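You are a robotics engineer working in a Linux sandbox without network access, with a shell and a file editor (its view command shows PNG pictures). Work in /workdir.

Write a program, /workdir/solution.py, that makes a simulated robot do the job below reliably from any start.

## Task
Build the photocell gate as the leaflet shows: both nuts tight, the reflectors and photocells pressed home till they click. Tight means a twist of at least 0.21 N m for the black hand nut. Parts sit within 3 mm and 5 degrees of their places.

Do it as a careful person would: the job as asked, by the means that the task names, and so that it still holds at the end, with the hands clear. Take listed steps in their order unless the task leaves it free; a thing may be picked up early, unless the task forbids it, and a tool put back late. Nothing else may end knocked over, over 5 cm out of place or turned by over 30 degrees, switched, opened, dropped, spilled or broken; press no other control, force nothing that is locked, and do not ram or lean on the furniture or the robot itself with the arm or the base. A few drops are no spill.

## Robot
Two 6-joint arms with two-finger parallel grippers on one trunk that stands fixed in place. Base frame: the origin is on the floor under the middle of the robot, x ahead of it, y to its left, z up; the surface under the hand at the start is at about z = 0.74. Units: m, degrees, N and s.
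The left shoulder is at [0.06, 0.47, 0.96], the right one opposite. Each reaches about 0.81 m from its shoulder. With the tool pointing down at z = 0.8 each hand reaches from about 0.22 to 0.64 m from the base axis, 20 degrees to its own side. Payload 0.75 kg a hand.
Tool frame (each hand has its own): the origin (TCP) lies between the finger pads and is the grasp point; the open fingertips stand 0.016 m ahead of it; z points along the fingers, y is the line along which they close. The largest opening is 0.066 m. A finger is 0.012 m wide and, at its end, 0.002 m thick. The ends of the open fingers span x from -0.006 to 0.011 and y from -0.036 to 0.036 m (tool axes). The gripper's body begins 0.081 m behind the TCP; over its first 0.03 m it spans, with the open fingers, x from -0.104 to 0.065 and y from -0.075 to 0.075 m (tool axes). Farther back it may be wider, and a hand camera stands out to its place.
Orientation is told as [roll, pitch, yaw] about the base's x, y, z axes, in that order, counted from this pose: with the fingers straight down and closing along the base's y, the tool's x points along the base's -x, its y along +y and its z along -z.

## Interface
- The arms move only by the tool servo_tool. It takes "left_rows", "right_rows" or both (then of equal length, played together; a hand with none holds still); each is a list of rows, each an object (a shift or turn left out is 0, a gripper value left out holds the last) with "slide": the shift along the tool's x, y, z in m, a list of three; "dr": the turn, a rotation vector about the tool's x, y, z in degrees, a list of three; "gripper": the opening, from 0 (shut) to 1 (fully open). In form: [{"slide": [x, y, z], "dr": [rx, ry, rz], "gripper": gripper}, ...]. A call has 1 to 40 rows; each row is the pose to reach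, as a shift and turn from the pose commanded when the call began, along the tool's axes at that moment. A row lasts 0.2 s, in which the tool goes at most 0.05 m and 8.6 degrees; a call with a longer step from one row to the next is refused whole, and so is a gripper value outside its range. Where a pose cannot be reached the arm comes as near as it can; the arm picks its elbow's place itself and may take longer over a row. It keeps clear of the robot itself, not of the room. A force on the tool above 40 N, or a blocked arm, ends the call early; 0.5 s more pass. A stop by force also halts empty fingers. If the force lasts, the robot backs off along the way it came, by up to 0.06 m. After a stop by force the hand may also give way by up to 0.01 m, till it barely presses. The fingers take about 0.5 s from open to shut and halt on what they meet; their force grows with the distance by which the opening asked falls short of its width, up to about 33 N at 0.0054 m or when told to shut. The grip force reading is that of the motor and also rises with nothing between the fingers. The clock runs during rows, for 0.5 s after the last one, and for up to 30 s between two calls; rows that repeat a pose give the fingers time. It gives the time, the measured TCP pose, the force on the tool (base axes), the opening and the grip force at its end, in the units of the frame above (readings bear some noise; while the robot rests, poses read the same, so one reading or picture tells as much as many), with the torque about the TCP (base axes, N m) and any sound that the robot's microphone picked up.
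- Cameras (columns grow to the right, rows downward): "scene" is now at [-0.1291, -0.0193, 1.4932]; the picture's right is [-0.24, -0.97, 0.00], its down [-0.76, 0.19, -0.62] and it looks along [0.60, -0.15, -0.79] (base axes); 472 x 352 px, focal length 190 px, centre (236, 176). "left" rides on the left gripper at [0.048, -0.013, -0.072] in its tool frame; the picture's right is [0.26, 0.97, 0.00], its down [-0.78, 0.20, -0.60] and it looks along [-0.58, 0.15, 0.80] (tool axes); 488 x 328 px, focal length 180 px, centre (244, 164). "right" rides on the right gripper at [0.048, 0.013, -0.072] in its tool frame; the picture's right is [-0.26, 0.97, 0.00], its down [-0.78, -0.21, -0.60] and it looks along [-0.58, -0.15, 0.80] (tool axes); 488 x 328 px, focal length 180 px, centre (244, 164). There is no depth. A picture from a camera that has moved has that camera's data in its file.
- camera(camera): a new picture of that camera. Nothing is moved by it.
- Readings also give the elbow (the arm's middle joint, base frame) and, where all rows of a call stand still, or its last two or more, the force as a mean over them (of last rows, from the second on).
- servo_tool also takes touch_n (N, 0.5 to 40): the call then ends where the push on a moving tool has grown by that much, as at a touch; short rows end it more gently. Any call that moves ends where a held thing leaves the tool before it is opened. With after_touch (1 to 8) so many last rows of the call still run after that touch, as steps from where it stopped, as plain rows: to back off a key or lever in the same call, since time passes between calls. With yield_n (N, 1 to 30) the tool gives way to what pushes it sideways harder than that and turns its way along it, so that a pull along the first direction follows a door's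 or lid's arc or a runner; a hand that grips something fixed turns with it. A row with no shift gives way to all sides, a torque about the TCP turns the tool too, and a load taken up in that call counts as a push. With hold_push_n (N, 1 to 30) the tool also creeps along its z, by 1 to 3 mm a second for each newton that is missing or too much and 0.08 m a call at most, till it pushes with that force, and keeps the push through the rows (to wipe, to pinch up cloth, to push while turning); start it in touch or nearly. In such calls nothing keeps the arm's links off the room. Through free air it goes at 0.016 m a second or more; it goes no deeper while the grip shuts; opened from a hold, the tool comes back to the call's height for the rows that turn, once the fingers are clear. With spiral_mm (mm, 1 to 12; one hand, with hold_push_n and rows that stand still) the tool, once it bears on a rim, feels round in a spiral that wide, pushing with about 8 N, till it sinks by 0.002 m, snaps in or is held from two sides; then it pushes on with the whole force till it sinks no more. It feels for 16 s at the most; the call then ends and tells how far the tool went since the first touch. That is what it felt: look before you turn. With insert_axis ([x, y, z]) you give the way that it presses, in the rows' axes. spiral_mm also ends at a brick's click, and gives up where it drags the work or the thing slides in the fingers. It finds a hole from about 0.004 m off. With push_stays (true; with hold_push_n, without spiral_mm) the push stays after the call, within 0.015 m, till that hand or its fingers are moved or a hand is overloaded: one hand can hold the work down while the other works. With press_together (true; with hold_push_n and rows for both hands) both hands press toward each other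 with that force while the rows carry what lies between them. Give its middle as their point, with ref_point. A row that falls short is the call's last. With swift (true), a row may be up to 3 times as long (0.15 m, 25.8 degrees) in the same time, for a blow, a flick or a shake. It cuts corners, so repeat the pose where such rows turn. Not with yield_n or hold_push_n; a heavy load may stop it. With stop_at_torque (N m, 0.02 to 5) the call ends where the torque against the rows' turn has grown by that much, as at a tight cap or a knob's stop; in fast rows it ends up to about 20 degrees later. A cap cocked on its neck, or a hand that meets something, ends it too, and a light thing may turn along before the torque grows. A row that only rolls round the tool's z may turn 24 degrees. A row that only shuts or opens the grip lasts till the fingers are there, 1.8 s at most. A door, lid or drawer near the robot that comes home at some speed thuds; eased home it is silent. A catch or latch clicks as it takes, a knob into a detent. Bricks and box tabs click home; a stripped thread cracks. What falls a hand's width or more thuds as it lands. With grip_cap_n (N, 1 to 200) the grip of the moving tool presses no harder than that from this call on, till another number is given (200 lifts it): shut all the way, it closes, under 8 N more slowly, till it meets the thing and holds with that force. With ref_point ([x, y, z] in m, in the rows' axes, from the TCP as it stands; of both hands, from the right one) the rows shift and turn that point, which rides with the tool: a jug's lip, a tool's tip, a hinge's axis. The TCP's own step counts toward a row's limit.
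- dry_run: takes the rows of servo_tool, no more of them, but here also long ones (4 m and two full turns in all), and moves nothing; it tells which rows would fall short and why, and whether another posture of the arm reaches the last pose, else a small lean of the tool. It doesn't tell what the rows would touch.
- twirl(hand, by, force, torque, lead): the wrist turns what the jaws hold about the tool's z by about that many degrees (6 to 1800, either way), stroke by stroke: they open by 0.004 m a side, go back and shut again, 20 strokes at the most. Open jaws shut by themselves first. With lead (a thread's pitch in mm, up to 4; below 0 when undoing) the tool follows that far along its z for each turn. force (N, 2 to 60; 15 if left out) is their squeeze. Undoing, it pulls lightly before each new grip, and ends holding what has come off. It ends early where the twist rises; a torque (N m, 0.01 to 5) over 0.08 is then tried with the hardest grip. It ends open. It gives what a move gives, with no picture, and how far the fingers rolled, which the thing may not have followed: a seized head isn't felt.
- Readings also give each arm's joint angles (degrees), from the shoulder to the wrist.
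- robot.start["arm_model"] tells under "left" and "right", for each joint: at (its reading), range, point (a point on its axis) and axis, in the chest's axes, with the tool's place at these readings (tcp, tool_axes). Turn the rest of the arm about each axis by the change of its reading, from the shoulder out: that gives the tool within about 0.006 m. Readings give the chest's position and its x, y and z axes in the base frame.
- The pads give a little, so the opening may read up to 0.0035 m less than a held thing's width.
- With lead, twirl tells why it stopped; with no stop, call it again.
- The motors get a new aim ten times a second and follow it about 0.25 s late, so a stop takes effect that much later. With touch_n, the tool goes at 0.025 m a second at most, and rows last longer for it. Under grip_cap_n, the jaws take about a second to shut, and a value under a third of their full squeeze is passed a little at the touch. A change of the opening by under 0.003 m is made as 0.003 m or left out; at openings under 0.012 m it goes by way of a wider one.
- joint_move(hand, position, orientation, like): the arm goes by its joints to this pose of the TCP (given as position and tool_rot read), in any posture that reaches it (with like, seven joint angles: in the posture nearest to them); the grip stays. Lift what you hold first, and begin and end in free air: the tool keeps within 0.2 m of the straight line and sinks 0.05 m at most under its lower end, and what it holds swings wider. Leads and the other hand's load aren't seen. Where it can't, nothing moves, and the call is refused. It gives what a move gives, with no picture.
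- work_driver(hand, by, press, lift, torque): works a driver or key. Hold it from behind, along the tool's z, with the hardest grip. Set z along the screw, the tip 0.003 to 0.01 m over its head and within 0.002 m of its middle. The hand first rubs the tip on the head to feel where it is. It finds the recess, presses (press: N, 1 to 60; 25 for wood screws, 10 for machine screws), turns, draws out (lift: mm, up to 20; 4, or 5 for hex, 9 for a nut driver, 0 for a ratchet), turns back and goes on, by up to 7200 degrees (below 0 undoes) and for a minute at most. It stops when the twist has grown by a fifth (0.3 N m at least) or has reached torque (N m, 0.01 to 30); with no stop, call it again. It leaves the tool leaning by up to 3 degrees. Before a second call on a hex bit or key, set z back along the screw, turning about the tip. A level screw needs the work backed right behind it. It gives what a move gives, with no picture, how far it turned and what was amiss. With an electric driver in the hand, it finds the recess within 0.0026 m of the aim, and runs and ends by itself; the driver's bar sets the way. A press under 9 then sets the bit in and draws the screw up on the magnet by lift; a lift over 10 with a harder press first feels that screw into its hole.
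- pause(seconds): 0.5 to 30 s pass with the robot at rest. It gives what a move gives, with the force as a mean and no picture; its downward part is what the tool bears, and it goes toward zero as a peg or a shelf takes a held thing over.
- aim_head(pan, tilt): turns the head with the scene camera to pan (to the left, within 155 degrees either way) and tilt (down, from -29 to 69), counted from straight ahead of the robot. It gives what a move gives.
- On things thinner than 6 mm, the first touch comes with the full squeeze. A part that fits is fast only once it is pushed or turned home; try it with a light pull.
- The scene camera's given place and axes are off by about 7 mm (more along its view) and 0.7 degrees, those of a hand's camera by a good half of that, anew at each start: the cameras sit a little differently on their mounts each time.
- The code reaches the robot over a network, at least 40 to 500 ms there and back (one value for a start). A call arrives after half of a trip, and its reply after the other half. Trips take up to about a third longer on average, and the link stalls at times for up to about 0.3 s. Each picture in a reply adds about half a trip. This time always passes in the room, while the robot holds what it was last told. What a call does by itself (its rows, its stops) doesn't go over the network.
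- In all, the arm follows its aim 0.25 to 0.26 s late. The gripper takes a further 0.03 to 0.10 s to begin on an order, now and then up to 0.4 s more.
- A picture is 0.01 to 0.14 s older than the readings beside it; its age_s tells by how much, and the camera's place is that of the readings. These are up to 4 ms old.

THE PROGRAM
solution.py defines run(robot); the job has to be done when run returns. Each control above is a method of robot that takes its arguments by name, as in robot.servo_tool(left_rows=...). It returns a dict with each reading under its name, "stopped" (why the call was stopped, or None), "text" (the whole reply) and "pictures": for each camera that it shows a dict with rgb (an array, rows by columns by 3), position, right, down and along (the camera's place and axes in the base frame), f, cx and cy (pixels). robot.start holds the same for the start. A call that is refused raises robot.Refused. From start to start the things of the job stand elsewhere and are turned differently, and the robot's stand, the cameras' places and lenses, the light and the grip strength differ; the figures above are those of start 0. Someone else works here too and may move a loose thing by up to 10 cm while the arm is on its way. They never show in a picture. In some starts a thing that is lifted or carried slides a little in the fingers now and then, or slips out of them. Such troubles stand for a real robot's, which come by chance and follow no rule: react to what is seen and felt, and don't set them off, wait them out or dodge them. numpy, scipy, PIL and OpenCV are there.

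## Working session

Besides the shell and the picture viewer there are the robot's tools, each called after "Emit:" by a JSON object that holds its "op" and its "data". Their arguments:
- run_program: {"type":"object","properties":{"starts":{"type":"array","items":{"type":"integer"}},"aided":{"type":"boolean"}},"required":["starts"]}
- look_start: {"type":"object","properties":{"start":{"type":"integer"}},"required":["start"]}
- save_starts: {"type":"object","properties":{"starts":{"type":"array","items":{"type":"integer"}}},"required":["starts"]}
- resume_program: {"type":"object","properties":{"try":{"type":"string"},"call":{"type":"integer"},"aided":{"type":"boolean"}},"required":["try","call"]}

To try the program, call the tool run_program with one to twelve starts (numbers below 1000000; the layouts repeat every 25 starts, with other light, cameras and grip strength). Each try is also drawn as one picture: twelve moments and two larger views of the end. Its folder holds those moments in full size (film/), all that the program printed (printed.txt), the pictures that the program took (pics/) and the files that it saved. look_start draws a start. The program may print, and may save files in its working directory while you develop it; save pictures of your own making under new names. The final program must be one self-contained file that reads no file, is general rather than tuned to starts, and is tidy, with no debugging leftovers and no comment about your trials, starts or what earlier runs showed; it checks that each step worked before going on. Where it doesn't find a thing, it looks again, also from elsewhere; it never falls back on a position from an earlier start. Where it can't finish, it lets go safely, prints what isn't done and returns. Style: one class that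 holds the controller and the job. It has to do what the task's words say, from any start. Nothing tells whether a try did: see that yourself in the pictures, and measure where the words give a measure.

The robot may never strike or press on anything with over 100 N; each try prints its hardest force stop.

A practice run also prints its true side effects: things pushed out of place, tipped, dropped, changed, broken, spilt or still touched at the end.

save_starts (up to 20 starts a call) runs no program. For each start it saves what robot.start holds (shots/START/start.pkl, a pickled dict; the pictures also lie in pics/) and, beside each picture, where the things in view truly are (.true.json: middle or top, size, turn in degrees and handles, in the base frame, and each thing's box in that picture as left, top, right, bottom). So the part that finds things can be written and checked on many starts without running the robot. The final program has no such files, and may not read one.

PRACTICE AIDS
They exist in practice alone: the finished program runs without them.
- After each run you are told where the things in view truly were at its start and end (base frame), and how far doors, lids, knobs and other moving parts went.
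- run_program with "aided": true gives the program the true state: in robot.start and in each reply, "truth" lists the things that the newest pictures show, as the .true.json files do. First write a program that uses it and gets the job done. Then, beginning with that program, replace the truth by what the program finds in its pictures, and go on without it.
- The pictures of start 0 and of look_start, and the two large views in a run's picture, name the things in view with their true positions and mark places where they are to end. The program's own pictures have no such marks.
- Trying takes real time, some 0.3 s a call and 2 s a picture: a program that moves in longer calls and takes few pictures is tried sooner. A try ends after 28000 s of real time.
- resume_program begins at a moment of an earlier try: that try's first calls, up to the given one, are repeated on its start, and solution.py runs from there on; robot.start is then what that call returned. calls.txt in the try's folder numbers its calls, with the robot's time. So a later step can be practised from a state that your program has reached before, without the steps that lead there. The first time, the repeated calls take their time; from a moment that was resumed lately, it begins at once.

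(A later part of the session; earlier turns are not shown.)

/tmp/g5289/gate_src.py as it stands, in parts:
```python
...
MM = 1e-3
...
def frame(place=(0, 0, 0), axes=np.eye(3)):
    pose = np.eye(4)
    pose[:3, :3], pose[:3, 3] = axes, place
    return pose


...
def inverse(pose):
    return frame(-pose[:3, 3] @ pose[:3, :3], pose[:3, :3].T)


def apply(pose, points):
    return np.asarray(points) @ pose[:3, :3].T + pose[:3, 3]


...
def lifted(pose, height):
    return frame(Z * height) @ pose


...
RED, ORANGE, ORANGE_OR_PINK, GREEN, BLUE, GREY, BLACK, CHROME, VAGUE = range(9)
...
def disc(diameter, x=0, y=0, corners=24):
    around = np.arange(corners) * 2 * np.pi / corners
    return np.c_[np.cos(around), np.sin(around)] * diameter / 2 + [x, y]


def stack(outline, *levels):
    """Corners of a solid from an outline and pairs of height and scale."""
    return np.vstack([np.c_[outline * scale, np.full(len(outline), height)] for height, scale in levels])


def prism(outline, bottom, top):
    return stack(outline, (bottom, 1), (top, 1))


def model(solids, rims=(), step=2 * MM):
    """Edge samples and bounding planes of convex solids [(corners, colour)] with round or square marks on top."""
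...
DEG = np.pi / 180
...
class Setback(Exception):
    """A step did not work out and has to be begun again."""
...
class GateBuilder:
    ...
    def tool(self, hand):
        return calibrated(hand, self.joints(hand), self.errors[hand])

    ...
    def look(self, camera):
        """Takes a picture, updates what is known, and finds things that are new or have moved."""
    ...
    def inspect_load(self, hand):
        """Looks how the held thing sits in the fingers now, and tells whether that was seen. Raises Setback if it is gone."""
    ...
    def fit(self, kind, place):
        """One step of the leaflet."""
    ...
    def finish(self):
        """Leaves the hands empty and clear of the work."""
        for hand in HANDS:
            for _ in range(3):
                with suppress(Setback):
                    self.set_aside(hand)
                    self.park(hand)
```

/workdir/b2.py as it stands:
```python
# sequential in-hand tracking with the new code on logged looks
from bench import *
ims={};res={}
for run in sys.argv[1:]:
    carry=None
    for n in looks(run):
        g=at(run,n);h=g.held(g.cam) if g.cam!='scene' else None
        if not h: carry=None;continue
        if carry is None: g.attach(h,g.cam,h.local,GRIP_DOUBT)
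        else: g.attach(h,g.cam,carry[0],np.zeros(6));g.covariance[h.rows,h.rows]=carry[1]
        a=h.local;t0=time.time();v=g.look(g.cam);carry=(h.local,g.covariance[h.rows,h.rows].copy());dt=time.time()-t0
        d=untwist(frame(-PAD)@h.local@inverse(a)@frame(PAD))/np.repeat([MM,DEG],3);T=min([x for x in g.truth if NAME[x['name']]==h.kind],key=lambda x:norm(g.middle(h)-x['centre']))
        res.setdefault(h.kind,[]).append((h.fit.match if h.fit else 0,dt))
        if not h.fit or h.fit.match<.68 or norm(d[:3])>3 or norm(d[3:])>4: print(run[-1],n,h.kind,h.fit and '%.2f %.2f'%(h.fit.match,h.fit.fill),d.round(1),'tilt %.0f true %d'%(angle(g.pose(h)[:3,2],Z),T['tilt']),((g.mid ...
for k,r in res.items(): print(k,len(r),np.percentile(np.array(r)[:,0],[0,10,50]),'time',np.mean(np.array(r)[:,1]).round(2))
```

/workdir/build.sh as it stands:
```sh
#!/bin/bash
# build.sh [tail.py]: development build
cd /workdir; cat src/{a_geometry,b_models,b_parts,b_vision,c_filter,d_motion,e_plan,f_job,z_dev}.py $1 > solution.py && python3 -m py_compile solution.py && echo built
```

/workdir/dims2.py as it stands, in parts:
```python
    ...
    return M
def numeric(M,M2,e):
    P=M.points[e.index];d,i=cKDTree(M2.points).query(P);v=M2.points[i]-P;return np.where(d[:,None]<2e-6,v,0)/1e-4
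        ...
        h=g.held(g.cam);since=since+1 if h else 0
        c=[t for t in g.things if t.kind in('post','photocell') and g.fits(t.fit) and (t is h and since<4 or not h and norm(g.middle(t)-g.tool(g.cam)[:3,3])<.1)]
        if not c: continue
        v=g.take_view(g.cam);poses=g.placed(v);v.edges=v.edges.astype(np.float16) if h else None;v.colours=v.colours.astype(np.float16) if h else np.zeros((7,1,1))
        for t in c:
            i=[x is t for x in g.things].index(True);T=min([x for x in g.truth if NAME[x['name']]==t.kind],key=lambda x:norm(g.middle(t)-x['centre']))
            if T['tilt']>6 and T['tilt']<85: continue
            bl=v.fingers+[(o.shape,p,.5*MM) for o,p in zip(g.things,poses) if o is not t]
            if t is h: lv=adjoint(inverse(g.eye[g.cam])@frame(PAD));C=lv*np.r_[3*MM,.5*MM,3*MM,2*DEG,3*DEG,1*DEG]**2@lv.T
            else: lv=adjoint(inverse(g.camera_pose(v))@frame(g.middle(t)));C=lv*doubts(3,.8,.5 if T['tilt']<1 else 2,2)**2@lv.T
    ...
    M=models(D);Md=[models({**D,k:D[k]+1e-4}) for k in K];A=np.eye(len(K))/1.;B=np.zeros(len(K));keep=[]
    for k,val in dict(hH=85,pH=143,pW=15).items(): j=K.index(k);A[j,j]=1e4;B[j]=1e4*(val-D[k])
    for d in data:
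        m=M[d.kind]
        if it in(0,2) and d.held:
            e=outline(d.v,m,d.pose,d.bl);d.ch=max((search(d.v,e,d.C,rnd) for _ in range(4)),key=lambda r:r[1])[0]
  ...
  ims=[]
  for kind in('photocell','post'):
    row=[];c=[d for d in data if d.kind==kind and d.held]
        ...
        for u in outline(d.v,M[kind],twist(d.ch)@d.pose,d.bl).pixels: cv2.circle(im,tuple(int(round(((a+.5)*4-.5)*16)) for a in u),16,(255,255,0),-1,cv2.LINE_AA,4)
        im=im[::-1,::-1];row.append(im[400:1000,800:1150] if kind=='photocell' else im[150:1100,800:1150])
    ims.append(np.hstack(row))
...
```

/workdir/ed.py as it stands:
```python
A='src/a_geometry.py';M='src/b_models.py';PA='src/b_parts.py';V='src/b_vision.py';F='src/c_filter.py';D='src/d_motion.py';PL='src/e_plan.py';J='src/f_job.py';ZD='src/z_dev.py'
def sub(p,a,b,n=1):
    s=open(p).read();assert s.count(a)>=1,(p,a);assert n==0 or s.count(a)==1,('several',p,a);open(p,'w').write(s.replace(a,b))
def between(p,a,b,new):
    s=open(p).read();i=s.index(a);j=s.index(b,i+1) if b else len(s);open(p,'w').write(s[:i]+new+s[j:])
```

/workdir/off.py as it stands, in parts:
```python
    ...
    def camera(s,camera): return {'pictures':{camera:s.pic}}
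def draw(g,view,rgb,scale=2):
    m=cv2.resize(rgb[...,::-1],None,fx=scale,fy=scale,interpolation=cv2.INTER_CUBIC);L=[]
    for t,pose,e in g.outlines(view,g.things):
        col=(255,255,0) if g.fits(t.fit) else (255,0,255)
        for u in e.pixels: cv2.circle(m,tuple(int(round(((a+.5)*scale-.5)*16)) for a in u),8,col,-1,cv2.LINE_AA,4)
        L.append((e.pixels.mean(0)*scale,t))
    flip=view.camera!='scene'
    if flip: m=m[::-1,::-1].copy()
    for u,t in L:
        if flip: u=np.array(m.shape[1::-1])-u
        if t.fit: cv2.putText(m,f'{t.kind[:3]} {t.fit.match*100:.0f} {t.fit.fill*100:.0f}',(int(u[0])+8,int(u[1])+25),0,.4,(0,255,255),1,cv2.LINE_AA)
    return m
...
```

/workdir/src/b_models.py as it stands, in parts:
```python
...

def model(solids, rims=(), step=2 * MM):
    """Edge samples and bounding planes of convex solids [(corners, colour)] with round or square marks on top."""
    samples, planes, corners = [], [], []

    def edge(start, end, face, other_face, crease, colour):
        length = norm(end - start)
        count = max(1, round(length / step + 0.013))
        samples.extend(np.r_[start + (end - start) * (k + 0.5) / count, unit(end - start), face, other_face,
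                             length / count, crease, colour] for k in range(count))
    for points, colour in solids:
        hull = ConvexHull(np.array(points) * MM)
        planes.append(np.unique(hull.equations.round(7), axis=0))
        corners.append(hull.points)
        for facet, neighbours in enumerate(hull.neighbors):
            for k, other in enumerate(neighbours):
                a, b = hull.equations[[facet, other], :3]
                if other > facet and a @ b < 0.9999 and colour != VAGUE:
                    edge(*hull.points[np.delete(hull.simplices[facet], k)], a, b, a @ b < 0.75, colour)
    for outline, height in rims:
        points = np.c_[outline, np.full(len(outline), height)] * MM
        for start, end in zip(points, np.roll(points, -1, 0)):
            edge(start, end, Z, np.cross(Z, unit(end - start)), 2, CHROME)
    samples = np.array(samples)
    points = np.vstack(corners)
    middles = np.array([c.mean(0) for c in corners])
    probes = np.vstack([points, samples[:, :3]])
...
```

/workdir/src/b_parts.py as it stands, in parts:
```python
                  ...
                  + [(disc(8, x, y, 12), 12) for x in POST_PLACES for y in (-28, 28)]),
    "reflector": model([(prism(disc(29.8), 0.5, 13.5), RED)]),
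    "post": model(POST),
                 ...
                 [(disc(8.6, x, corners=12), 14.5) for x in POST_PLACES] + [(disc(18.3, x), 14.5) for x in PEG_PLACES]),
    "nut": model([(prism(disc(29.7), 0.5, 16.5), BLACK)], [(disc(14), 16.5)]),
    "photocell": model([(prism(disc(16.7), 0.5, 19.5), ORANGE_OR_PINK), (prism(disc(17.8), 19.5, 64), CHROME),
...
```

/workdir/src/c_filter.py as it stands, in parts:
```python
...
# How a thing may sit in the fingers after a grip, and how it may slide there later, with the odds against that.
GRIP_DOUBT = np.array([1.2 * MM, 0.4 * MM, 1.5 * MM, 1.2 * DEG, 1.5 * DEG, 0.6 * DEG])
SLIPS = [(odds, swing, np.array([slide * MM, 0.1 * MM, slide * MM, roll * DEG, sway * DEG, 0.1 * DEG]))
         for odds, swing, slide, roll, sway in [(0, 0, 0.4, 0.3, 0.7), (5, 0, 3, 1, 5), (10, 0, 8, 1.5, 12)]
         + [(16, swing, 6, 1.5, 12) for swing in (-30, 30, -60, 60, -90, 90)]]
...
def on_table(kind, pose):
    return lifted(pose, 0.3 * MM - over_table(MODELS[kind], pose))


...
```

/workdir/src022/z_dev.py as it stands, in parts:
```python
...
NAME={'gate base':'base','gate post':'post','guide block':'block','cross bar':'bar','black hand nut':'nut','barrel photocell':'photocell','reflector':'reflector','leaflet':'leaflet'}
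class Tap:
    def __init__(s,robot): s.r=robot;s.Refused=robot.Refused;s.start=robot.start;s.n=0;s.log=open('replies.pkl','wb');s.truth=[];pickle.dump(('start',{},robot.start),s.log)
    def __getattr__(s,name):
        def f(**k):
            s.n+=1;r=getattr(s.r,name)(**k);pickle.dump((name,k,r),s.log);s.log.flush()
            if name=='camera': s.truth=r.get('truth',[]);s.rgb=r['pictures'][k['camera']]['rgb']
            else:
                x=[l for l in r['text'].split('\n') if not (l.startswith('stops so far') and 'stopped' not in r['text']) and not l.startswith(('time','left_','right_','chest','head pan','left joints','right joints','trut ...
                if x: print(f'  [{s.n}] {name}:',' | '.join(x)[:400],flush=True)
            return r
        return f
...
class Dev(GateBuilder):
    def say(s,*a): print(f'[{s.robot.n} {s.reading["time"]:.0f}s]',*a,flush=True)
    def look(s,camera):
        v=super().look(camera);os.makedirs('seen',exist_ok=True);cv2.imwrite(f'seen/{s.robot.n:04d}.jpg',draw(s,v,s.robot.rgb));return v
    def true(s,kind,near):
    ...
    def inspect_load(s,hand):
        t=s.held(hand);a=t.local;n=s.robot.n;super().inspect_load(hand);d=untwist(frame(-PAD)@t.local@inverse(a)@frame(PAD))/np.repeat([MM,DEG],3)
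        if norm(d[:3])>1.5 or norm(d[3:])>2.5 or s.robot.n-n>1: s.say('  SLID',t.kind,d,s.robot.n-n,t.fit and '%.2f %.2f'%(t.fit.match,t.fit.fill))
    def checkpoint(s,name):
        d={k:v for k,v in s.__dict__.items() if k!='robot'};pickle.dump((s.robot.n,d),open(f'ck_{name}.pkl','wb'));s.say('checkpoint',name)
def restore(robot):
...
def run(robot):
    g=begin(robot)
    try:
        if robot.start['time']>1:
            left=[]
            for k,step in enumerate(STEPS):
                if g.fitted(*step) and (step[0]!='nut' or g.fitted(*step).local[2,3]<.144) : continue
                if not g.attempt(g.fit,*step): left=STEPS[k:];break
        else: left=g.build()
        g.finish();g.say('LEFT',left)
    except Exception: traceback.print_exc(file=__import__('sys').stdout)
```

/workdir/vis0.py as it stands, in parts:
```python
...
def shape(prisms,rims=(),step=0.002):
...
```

View /tmp/m.png

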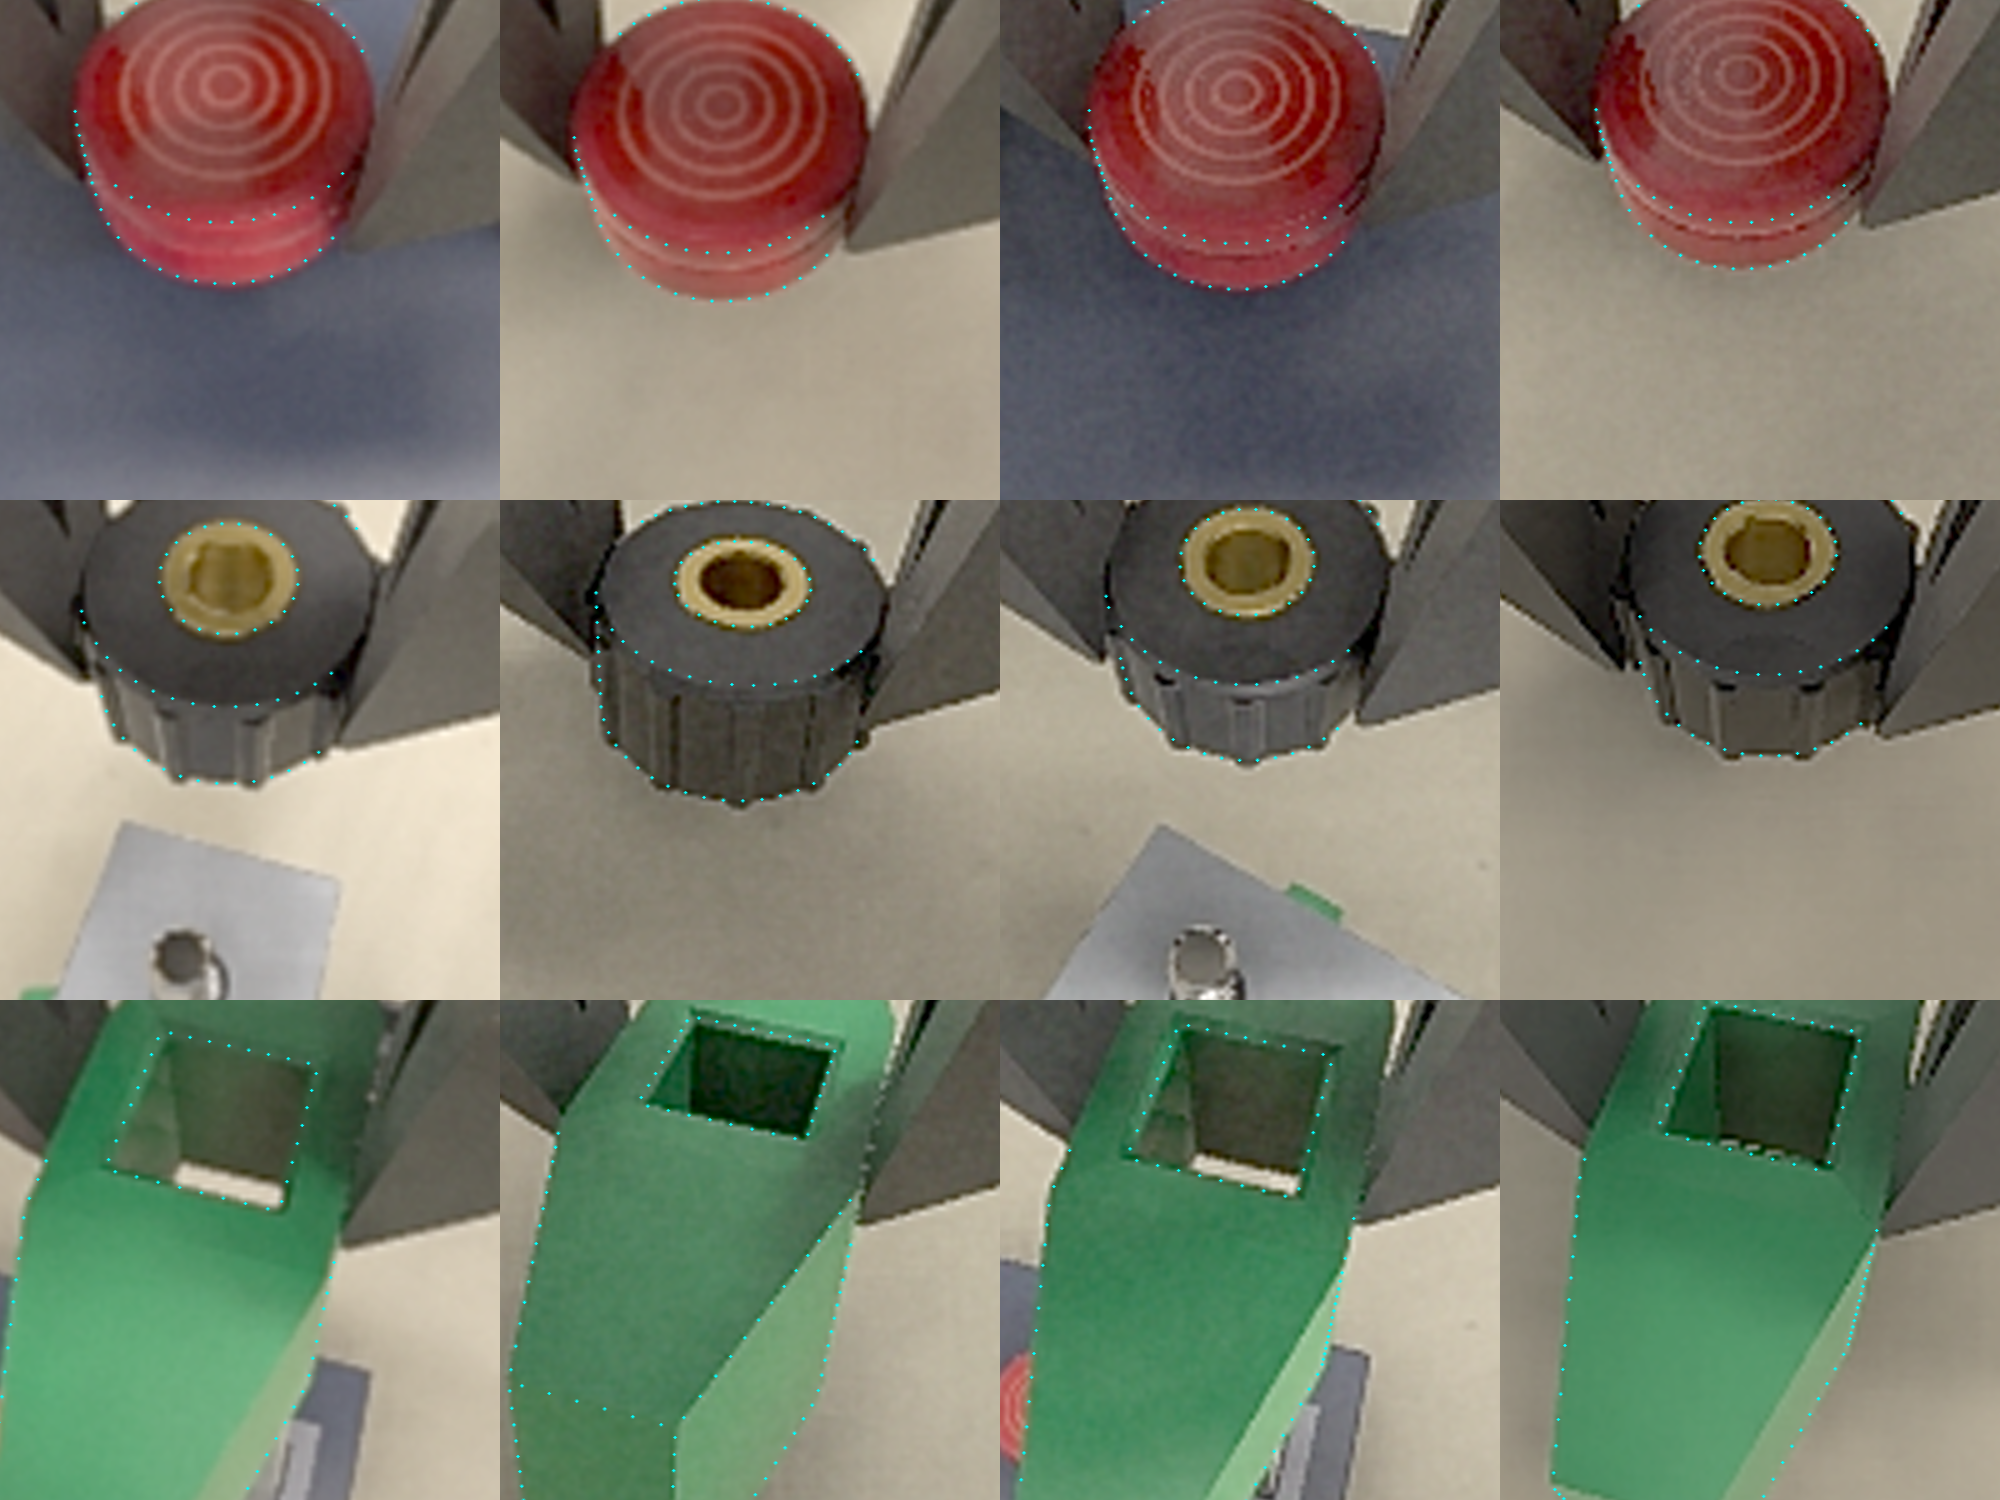

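```bash
cd /workdir; python3 - <<'E'
s=open('dims2.py').read()
a=s.index('D=dict');b=s.index('def numeric')
s=s[:a]+'''D=dict(r0=.5,rD=29.8,rz=11.5,rH=14,r1=26,n0=.5,nD=29.7,nH=16.5,ni=14,nk=17)
def models(d):
    d=Record(**d)
    m={'reflector':model([(stack(disc(1),(d.r0,d.rD),(d.rz,d.rD),(d.rH,d.r1)),RED)]),'nut':model([(prism(disc(d.nD),d.n0,d.nH),BLACK)],[(disc(d.ni),d.nk)])}
    m['reflector'].crease[:]=0
    return m
'''+s[b:]
s=s.replace("in('post','photocell')","in('reflector','nut')").replace("dict(hH=85,pH=143,pW=15)","dict(rH=14,nk=17)").replace("in('photocell','post')","in('reflector','nut')")
s=s.replace("np.r_[3*MM,.5*MM,3*MM,2*DEG,3*DEG,1*DEG]","np.r_[3*MM,.5*MM,3*MM,.7*DEG,.7*DEG,1*DEG]").replace("if T['tilt']>6 and T['tilt']<85: continue","if T['tilt']>1 or t.parent is not None and t is not h: continue")
s=s.replace("if t is h: lv=","if t is h: t.local=frame(apply(t.local,t.shape.middle))@inverse(frame(axes=g.tool(g.cam)[:3,:3]))@frame(-t.shape.middle);poses[i]=inverse(g.eye[g.cam])@t.local\n            if t is h: lv=")
s=s.replace("im[400:1000,800:1150] if kind=='photocell' else im[150:1100,800:1150]","im[560:960,780:1130]").replace("if it in(0,2) and d.held:","if it in(0,) and d.held:")
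open('dims3.py','w').write(s)
E
export OMP_NUM_THREADS=1 OPENBLAS_NUM_THREADS=1; python3 dims3.py
```

```text
250 {('reflector', 0): 88, ('reflector', 1): 74, ('nut', 0): 63, ('nut', 1): 25}Traceback (most recent call last):
  File "/workdir/dims3.py", line 41, in <module>
    d.match=measure(d.v,e,2).match;mo=edge_motion(d.v,e);k=len(K)
            ~~~~~~~^^^^^^^^^
  File "/tmp/g5309/gate_src.py", line 416, in measure
    fill = pixel_values(view.colours, edges.colours, edges.pixels - 2 * edges.normals)
  File "/tmp/g5309/gate_src.py", line 276, in pixel_values
    return layers[layer, rows.clip(0, layers.shape[1] - 1), columns.clip(0, layers.shape[2] - 1)]
           ~~~~~~^^^^^^^^^^^^^^^^^^^^^^^^^^^^^^^^^^^^^^^^^^^^^^^^^^^^^^^^^^^^^^^^^^^^^^^^^^^^^^^^
IndexError: index 7 is out of bounds for axis 0 with size 7
```

```bash
cd /workdir; sed -i 's/np.zeros((7,1,1))/np.zeros((9,1,1))/' dims3.py; export OMP_NUM_THREADS=1 OPENBLAS_NUM_THREADS=1; python3 dims3.py | sed 's/np.float64//g'
```

```text
250 {('reflector', 0): 88, ('reflector', 1): 74, ('nut', 0): 63, ('nut', 1): 25}
{'r0': 0.4, 'rD': 29.8, 'rz': 13.4, 'rH': 14.0, 'r1': 28.8, 'n0': 0.5, 'nD': 30.6, 'nH': 16.0, 'ni': 13.8, 'nk': 17.0} {('reflector', 0): (0.7), ('reflector', 1): (0.81), ('nut', 0): (0.76), ('nut', 1): (0.73)}
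{'r0': 0.8, 'rD': 29.7, 'rz': 13.7, 'rH': 14.0, 'r1': 29.3, 'n0': 0.7, 'nD': 30.9, 'nH': 15.7, 'ni': 13.7, 'nk': 17.0} {('reflector', 0): (0.94), ('reflector', 1): (0.98), ('nut', 0): (0.84), ('nut', 1): (0.86)}
{'r0': 0.8, 'rD': 29.7, 'rz': 13.8, 'rH': 14.0, 'r1': 29.3, 'n0': 1.0, 'nD': 31.1, 'nH': 15.5, 'ni': 13.7, 'nk': 17.0} {('reflector', 0): (0.94), ('reflector', 1): (0.98), ('nut', 0): (0.87), ('nut', 1): (0.87)}
{'r0': 0.9, 'rD': 29.7, 'rz': 13.7, 'rH': 14.0, 'r1': 29.3, 'n0': 1.1, 'nD': 31.2, 'nH': 15.4, 'ni': 13.7, 'nk': 17.0} {('reflector', 0): (0.94), ('reflector', 1): (0.98), ('nut', 0): (0.88), ('nut', 1): (0.87)}
{'r0': 0.9, 'rD': 29.7, 'rz': 13.7, 'rH': 14.0, 'r1': 29.3, 'n0': 1.3, 'nD': 31.3, 'nH': 15.3, 'ni': 13.7, 'nk': 17.0} {('reflector', 0): (0.94), ('reflector', 1): (0.98), ('nut', 0): (0.88), ('nut', 1): (0.86)}
{'r0': 0.9, 'rD': 29.8, 'rz': 13.7, 'rH': 14.0, 'r1': 29.3, 'n0': 1.4, 'nD': 31.3, 'nH': 15.2, 'ni': 13.7, 'nk': 17.0} {('reflector', 0): (0.94), ('reflector', 1): (0.98), ('nut', 0): (0.89), ('nut', 1): (0.86)}
```

```bash
cd /workdir; python3 - <<'E'
from ed import *
sub(M,"a, b, a @ b < 0.75, colour)","a, b, a @ b < 0.75 and not rounded, colour)")
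sub(M,"def model(solids, rims=(), step=2 * MM):","def model(solids, rims=(), step=2 * MM, rounded=False):")
sub(PA,"model([(prism(disc(29.8), 0.5, 13.5), RED)]),","model([(prism(disc(29.7), 0.7, 13.9), RED)], rounded=True),")
sub(PA,"model([(prism(disc(29.7), 0.5, 16.5), BLACK)], [(disc(14), 16.5)]),","model([(prism(disc(30.8), 0.8, 15.6), BLACK)], [(disc(13.7), 17)]),")
sub(F,"lifted(pose, 0.3 * MM - over_table","lifted(pose, 0.5 * MM - over_table")
sub(F,"1.2 * DEG, 1.5 * DEG, 0.6 * DEG])","1 * DEG, 0.8 * DEG, 0.6 * DEG])")
sub(F,"[(0, 0, 0.4, 0.3, 0.7),","[(0, 0, 0.4, 0.3, 0.5),")
# quieter development harness
between(ZD,"class Tap:","def draw(",'''LOG=None
def log(*a):
    global LOG
    LOG=LOG or open('log.txt','w');print(*a,file=LOG,flush=True)
class Tap:
    def __init__(s,robot): s.r=robot;s.Refused=robot.Refused;s.start=robot.start;s.n=0;s.log=open('replies.pkl','wb');s.truth=[];pickle.dump(('start',{},robot.start),s.log)
    def __getattr__(s,name):
        def f(**k):
            s.n+=1;r=getattr(s.r,name)(**k);pickle.dump((name,k,r),s.log);s.log.flush()
            if name=='camera': s.truth=r.get('truth',[]);s.rgb=r['pictures'][k['camera']]['rgb']
            else:
                x=[l for l in r['text'].split('\\n') if not (l.startswith('stops so far') and 'stopped' not in r['text']) and not l.startswith(('time','left_','right_','chest','head pan','left joints','right joints','truth'))]
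                if x: log(f'  [{s.n}] {name}:',' | '.join(x)[:400])
            return r
        return f
def slim(g):
    d={k:v for k,v in g.__dict__.items() if k!='robot'};sh=[t.shape for t in g.things]
    for t in g.things: t.shape=None
    b=pickle.dumps(d)
    for t,x in zip(g.things,sh): t.shape=x
    return b
_init=Setback.__init__
def _noted(s,*a): _init(s,*a);log('SETBACK',*a)
Setback.__init__=_noted
''')
sub(ZD,'''    def say(s,*a): print(f'[{s.robot.n} {s.reading["time"]:.0f}s]',*a,flush=True)''','''    def say(s,*a): log(f'[{s.robot.n} {s.reading["time"]:.0f}s]',*a)''')
sub(ZD,"        v=super().look(camera);os.makedirs('seen',exist_ok=True);","        os.makedirs('states',exist_ok=True);open(f'states/{s.robot.n+1}.pkl','wb').write(slim(s));v=super().look(camera);open(f'states/{s.robot.n}a.pkl','wb').write(slim(s));os.makedirs('seen',exist_ok=True);")
sub(ZD,"n=s.robot.n;super().inspect_load(hand);d=","n=s.robot.n;r=super().inspect_load(hand);d=")
sub(ZD,"s.robot.n-n,t.fit and '%.2f %.2f'%(t.fit.match,t.fit.fill))\n    def checkpoint","s.robot.n-n,t.fit and '%.2f %.2f'%(t.fit.match,t.fit.fill))\n        return r\n    def checkpoint")
sub(ZD,"d={k:v for k,v in s.__dict__.items() if k!='robot'};pickle.dump((s.robot.n,d),open(f'ck_{name}.pkl','wb'))","pickle.dump((s.robot.n,pickle.loads(slim(s))),open(f'ck_{name}.pkl','wb'))")
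sub(ZD,"g.finish();g.say('LEFT',left)","g.finish();g.say('LEFT',left);print('LEFT',left,g.robot.n,'calls')")
E
export OMP_NUM_THREADS=1 OPENBLAS_NUM_THREADS=1; python3 b2.py 022_start0 022_start7 > /tmp/a1.txt 2>&1 & python3 off.py 11 24 8 12 > /tmp/a2.txt 2>&1; wait; cat /tmp/a1.txt /tmp/a2.txt | sed 's/  */ /g; s/\[ /[/g; s/ \]/]/g'; ./build.sh
```

```text
0 64 reflector 0.99 0.99 [-2.2 0.2 -2.1 -0. 0.3 -0.2] tilt 2 true 1 0.2
0 757 photocell 0.67 0.63 [-0.1 0.1 0.1 -0. 0. 0.1] tilt 1 true 1 -0.3
reflector 30 [0.92 0.95 0.99] time 0.27
post 23 [0.87 0.88 0.9] time 0.25
block 12 [0.86 0.87 0.89] time 0.23
bar 8 [0.84 0.85 0.86] time 0.26
nut 20 [0.77 0.83 0.88] time 0.24
photocell 38 [0.67 0.76 0.83] time 0.26
11 7.2s bas[3 13 1] pos[1 15 1] blo[2 13 0] pos[2 14 1] blo[2 13 0] bar[3 15 0] nut[4 12 0] nut[6 14 0] pho[6 15 -1] ref[7 14 0] pho[7 13 0] ref[6 12 0] pho[5 14 0] ref[3 13 0] lea[-10 9 0] stand[561 285 747]t3 rack[591 -210 761]t3
24 5.6s bas[-4 6 1] pos[-3 5 1] blo[-3 6 0] pos[-3 5 1] blo[-3 5 0] bar[-4 5 0] nut[-4 4 0] nut[-4 4 0] pho[-4 4 0] ref[-4 4 0] pho[-3 3 0] ref[-3 3 0] pho[-4 4 0] ref[-4 4 0] lea[-31 7 0] stand[557 275 747]t3 rack[582 -221 762]t3
8 6.2s bas[6 0 1] pos[7 0 1] blo[7 0 0] pos[7 -1 1] blo[8 0 0] bar[6 -1 0] nut[5 0 0] nut[4 -2 0] pho[5 0 0] ref[4 0 0] pho[6 -1 -1] ref[4 -1 0] pho[4 0 0] ref[4 -1 0] lea[-19 -1 0] stand[567 270 747]t3 rack[590 -227 761]t3
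12 6.2s bas[1 -5 1] pos[2 -5 1] blo[2 -5 0] pos[2 -5 1] blo[2 -4 0] bar[1 -5 0] nut[0 -5 0] nut[1 -6 0] pho[1 -6 0] pho[1 -7 0] ref[1 -6 0] pho[1 -6 0] ref[1 -6 0] ref[1 -7 0] lea[-21 -8 0] stand[562 265 747]t3 rack[586 -231 761]t3
built
```

```bash
cd /workdir && ls && wc -l src/*.py && cat build.sh && ls runs | tail -20
```

```text
__pycache__
an1.py
an10.py
an11.py
an12.py
an13.py
an14.py
an2.py
an20.py
an21.py
an22.py
an3.py
an4.py
an5.py
an6.py
an7.py
an8.py
an9.py
b1.py
b2.py
b3.py
bench.py
build.sh
col.py
crop.py
dims.py
dims2.py
dims3.py
ed.py
exp1.py
exp2.py
exp3.py
exp4.py
fit15.pkl
he.npy
kin.py
lay.py
lib0.py
mont.py
off.py
pics
plantest.py
replay.py
rp.py
runs
shots
solution.py
src
src022
start0
t1.py
t2.py
t3.py
t4.py
t5.py
t6.py
vis0.py
   136 src/a_geometry.py
    77 src/b_models.py
    46 src/b_parts.py
   195 src/b_vision.py
   471 src/c_filter.py
   184 src/d_motion.py
   186 src/e_plan.py
   430 src/f_job.py
   122 src/z_dev.py
  1847 total
#!/bin/bash
# build.sh [tail.py]: development build
cd /workdir; cat src/{a_geometry,b_models,b_parts,b_vision,c_filter,d_motion,e_plan,f_job,z_dev}.py $1 > solution.py && python3 -m py_compile solution.py && echo built
012_start11
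012_start20
013_start11
014_start11
014_start20
014_start3
014_start5
015_start11
016_start3
017_start11
018_start3
019_start3
020_start3
021_start3
022_start0
022_start1
022_start2
022_start4
022_start6
022_start7
```

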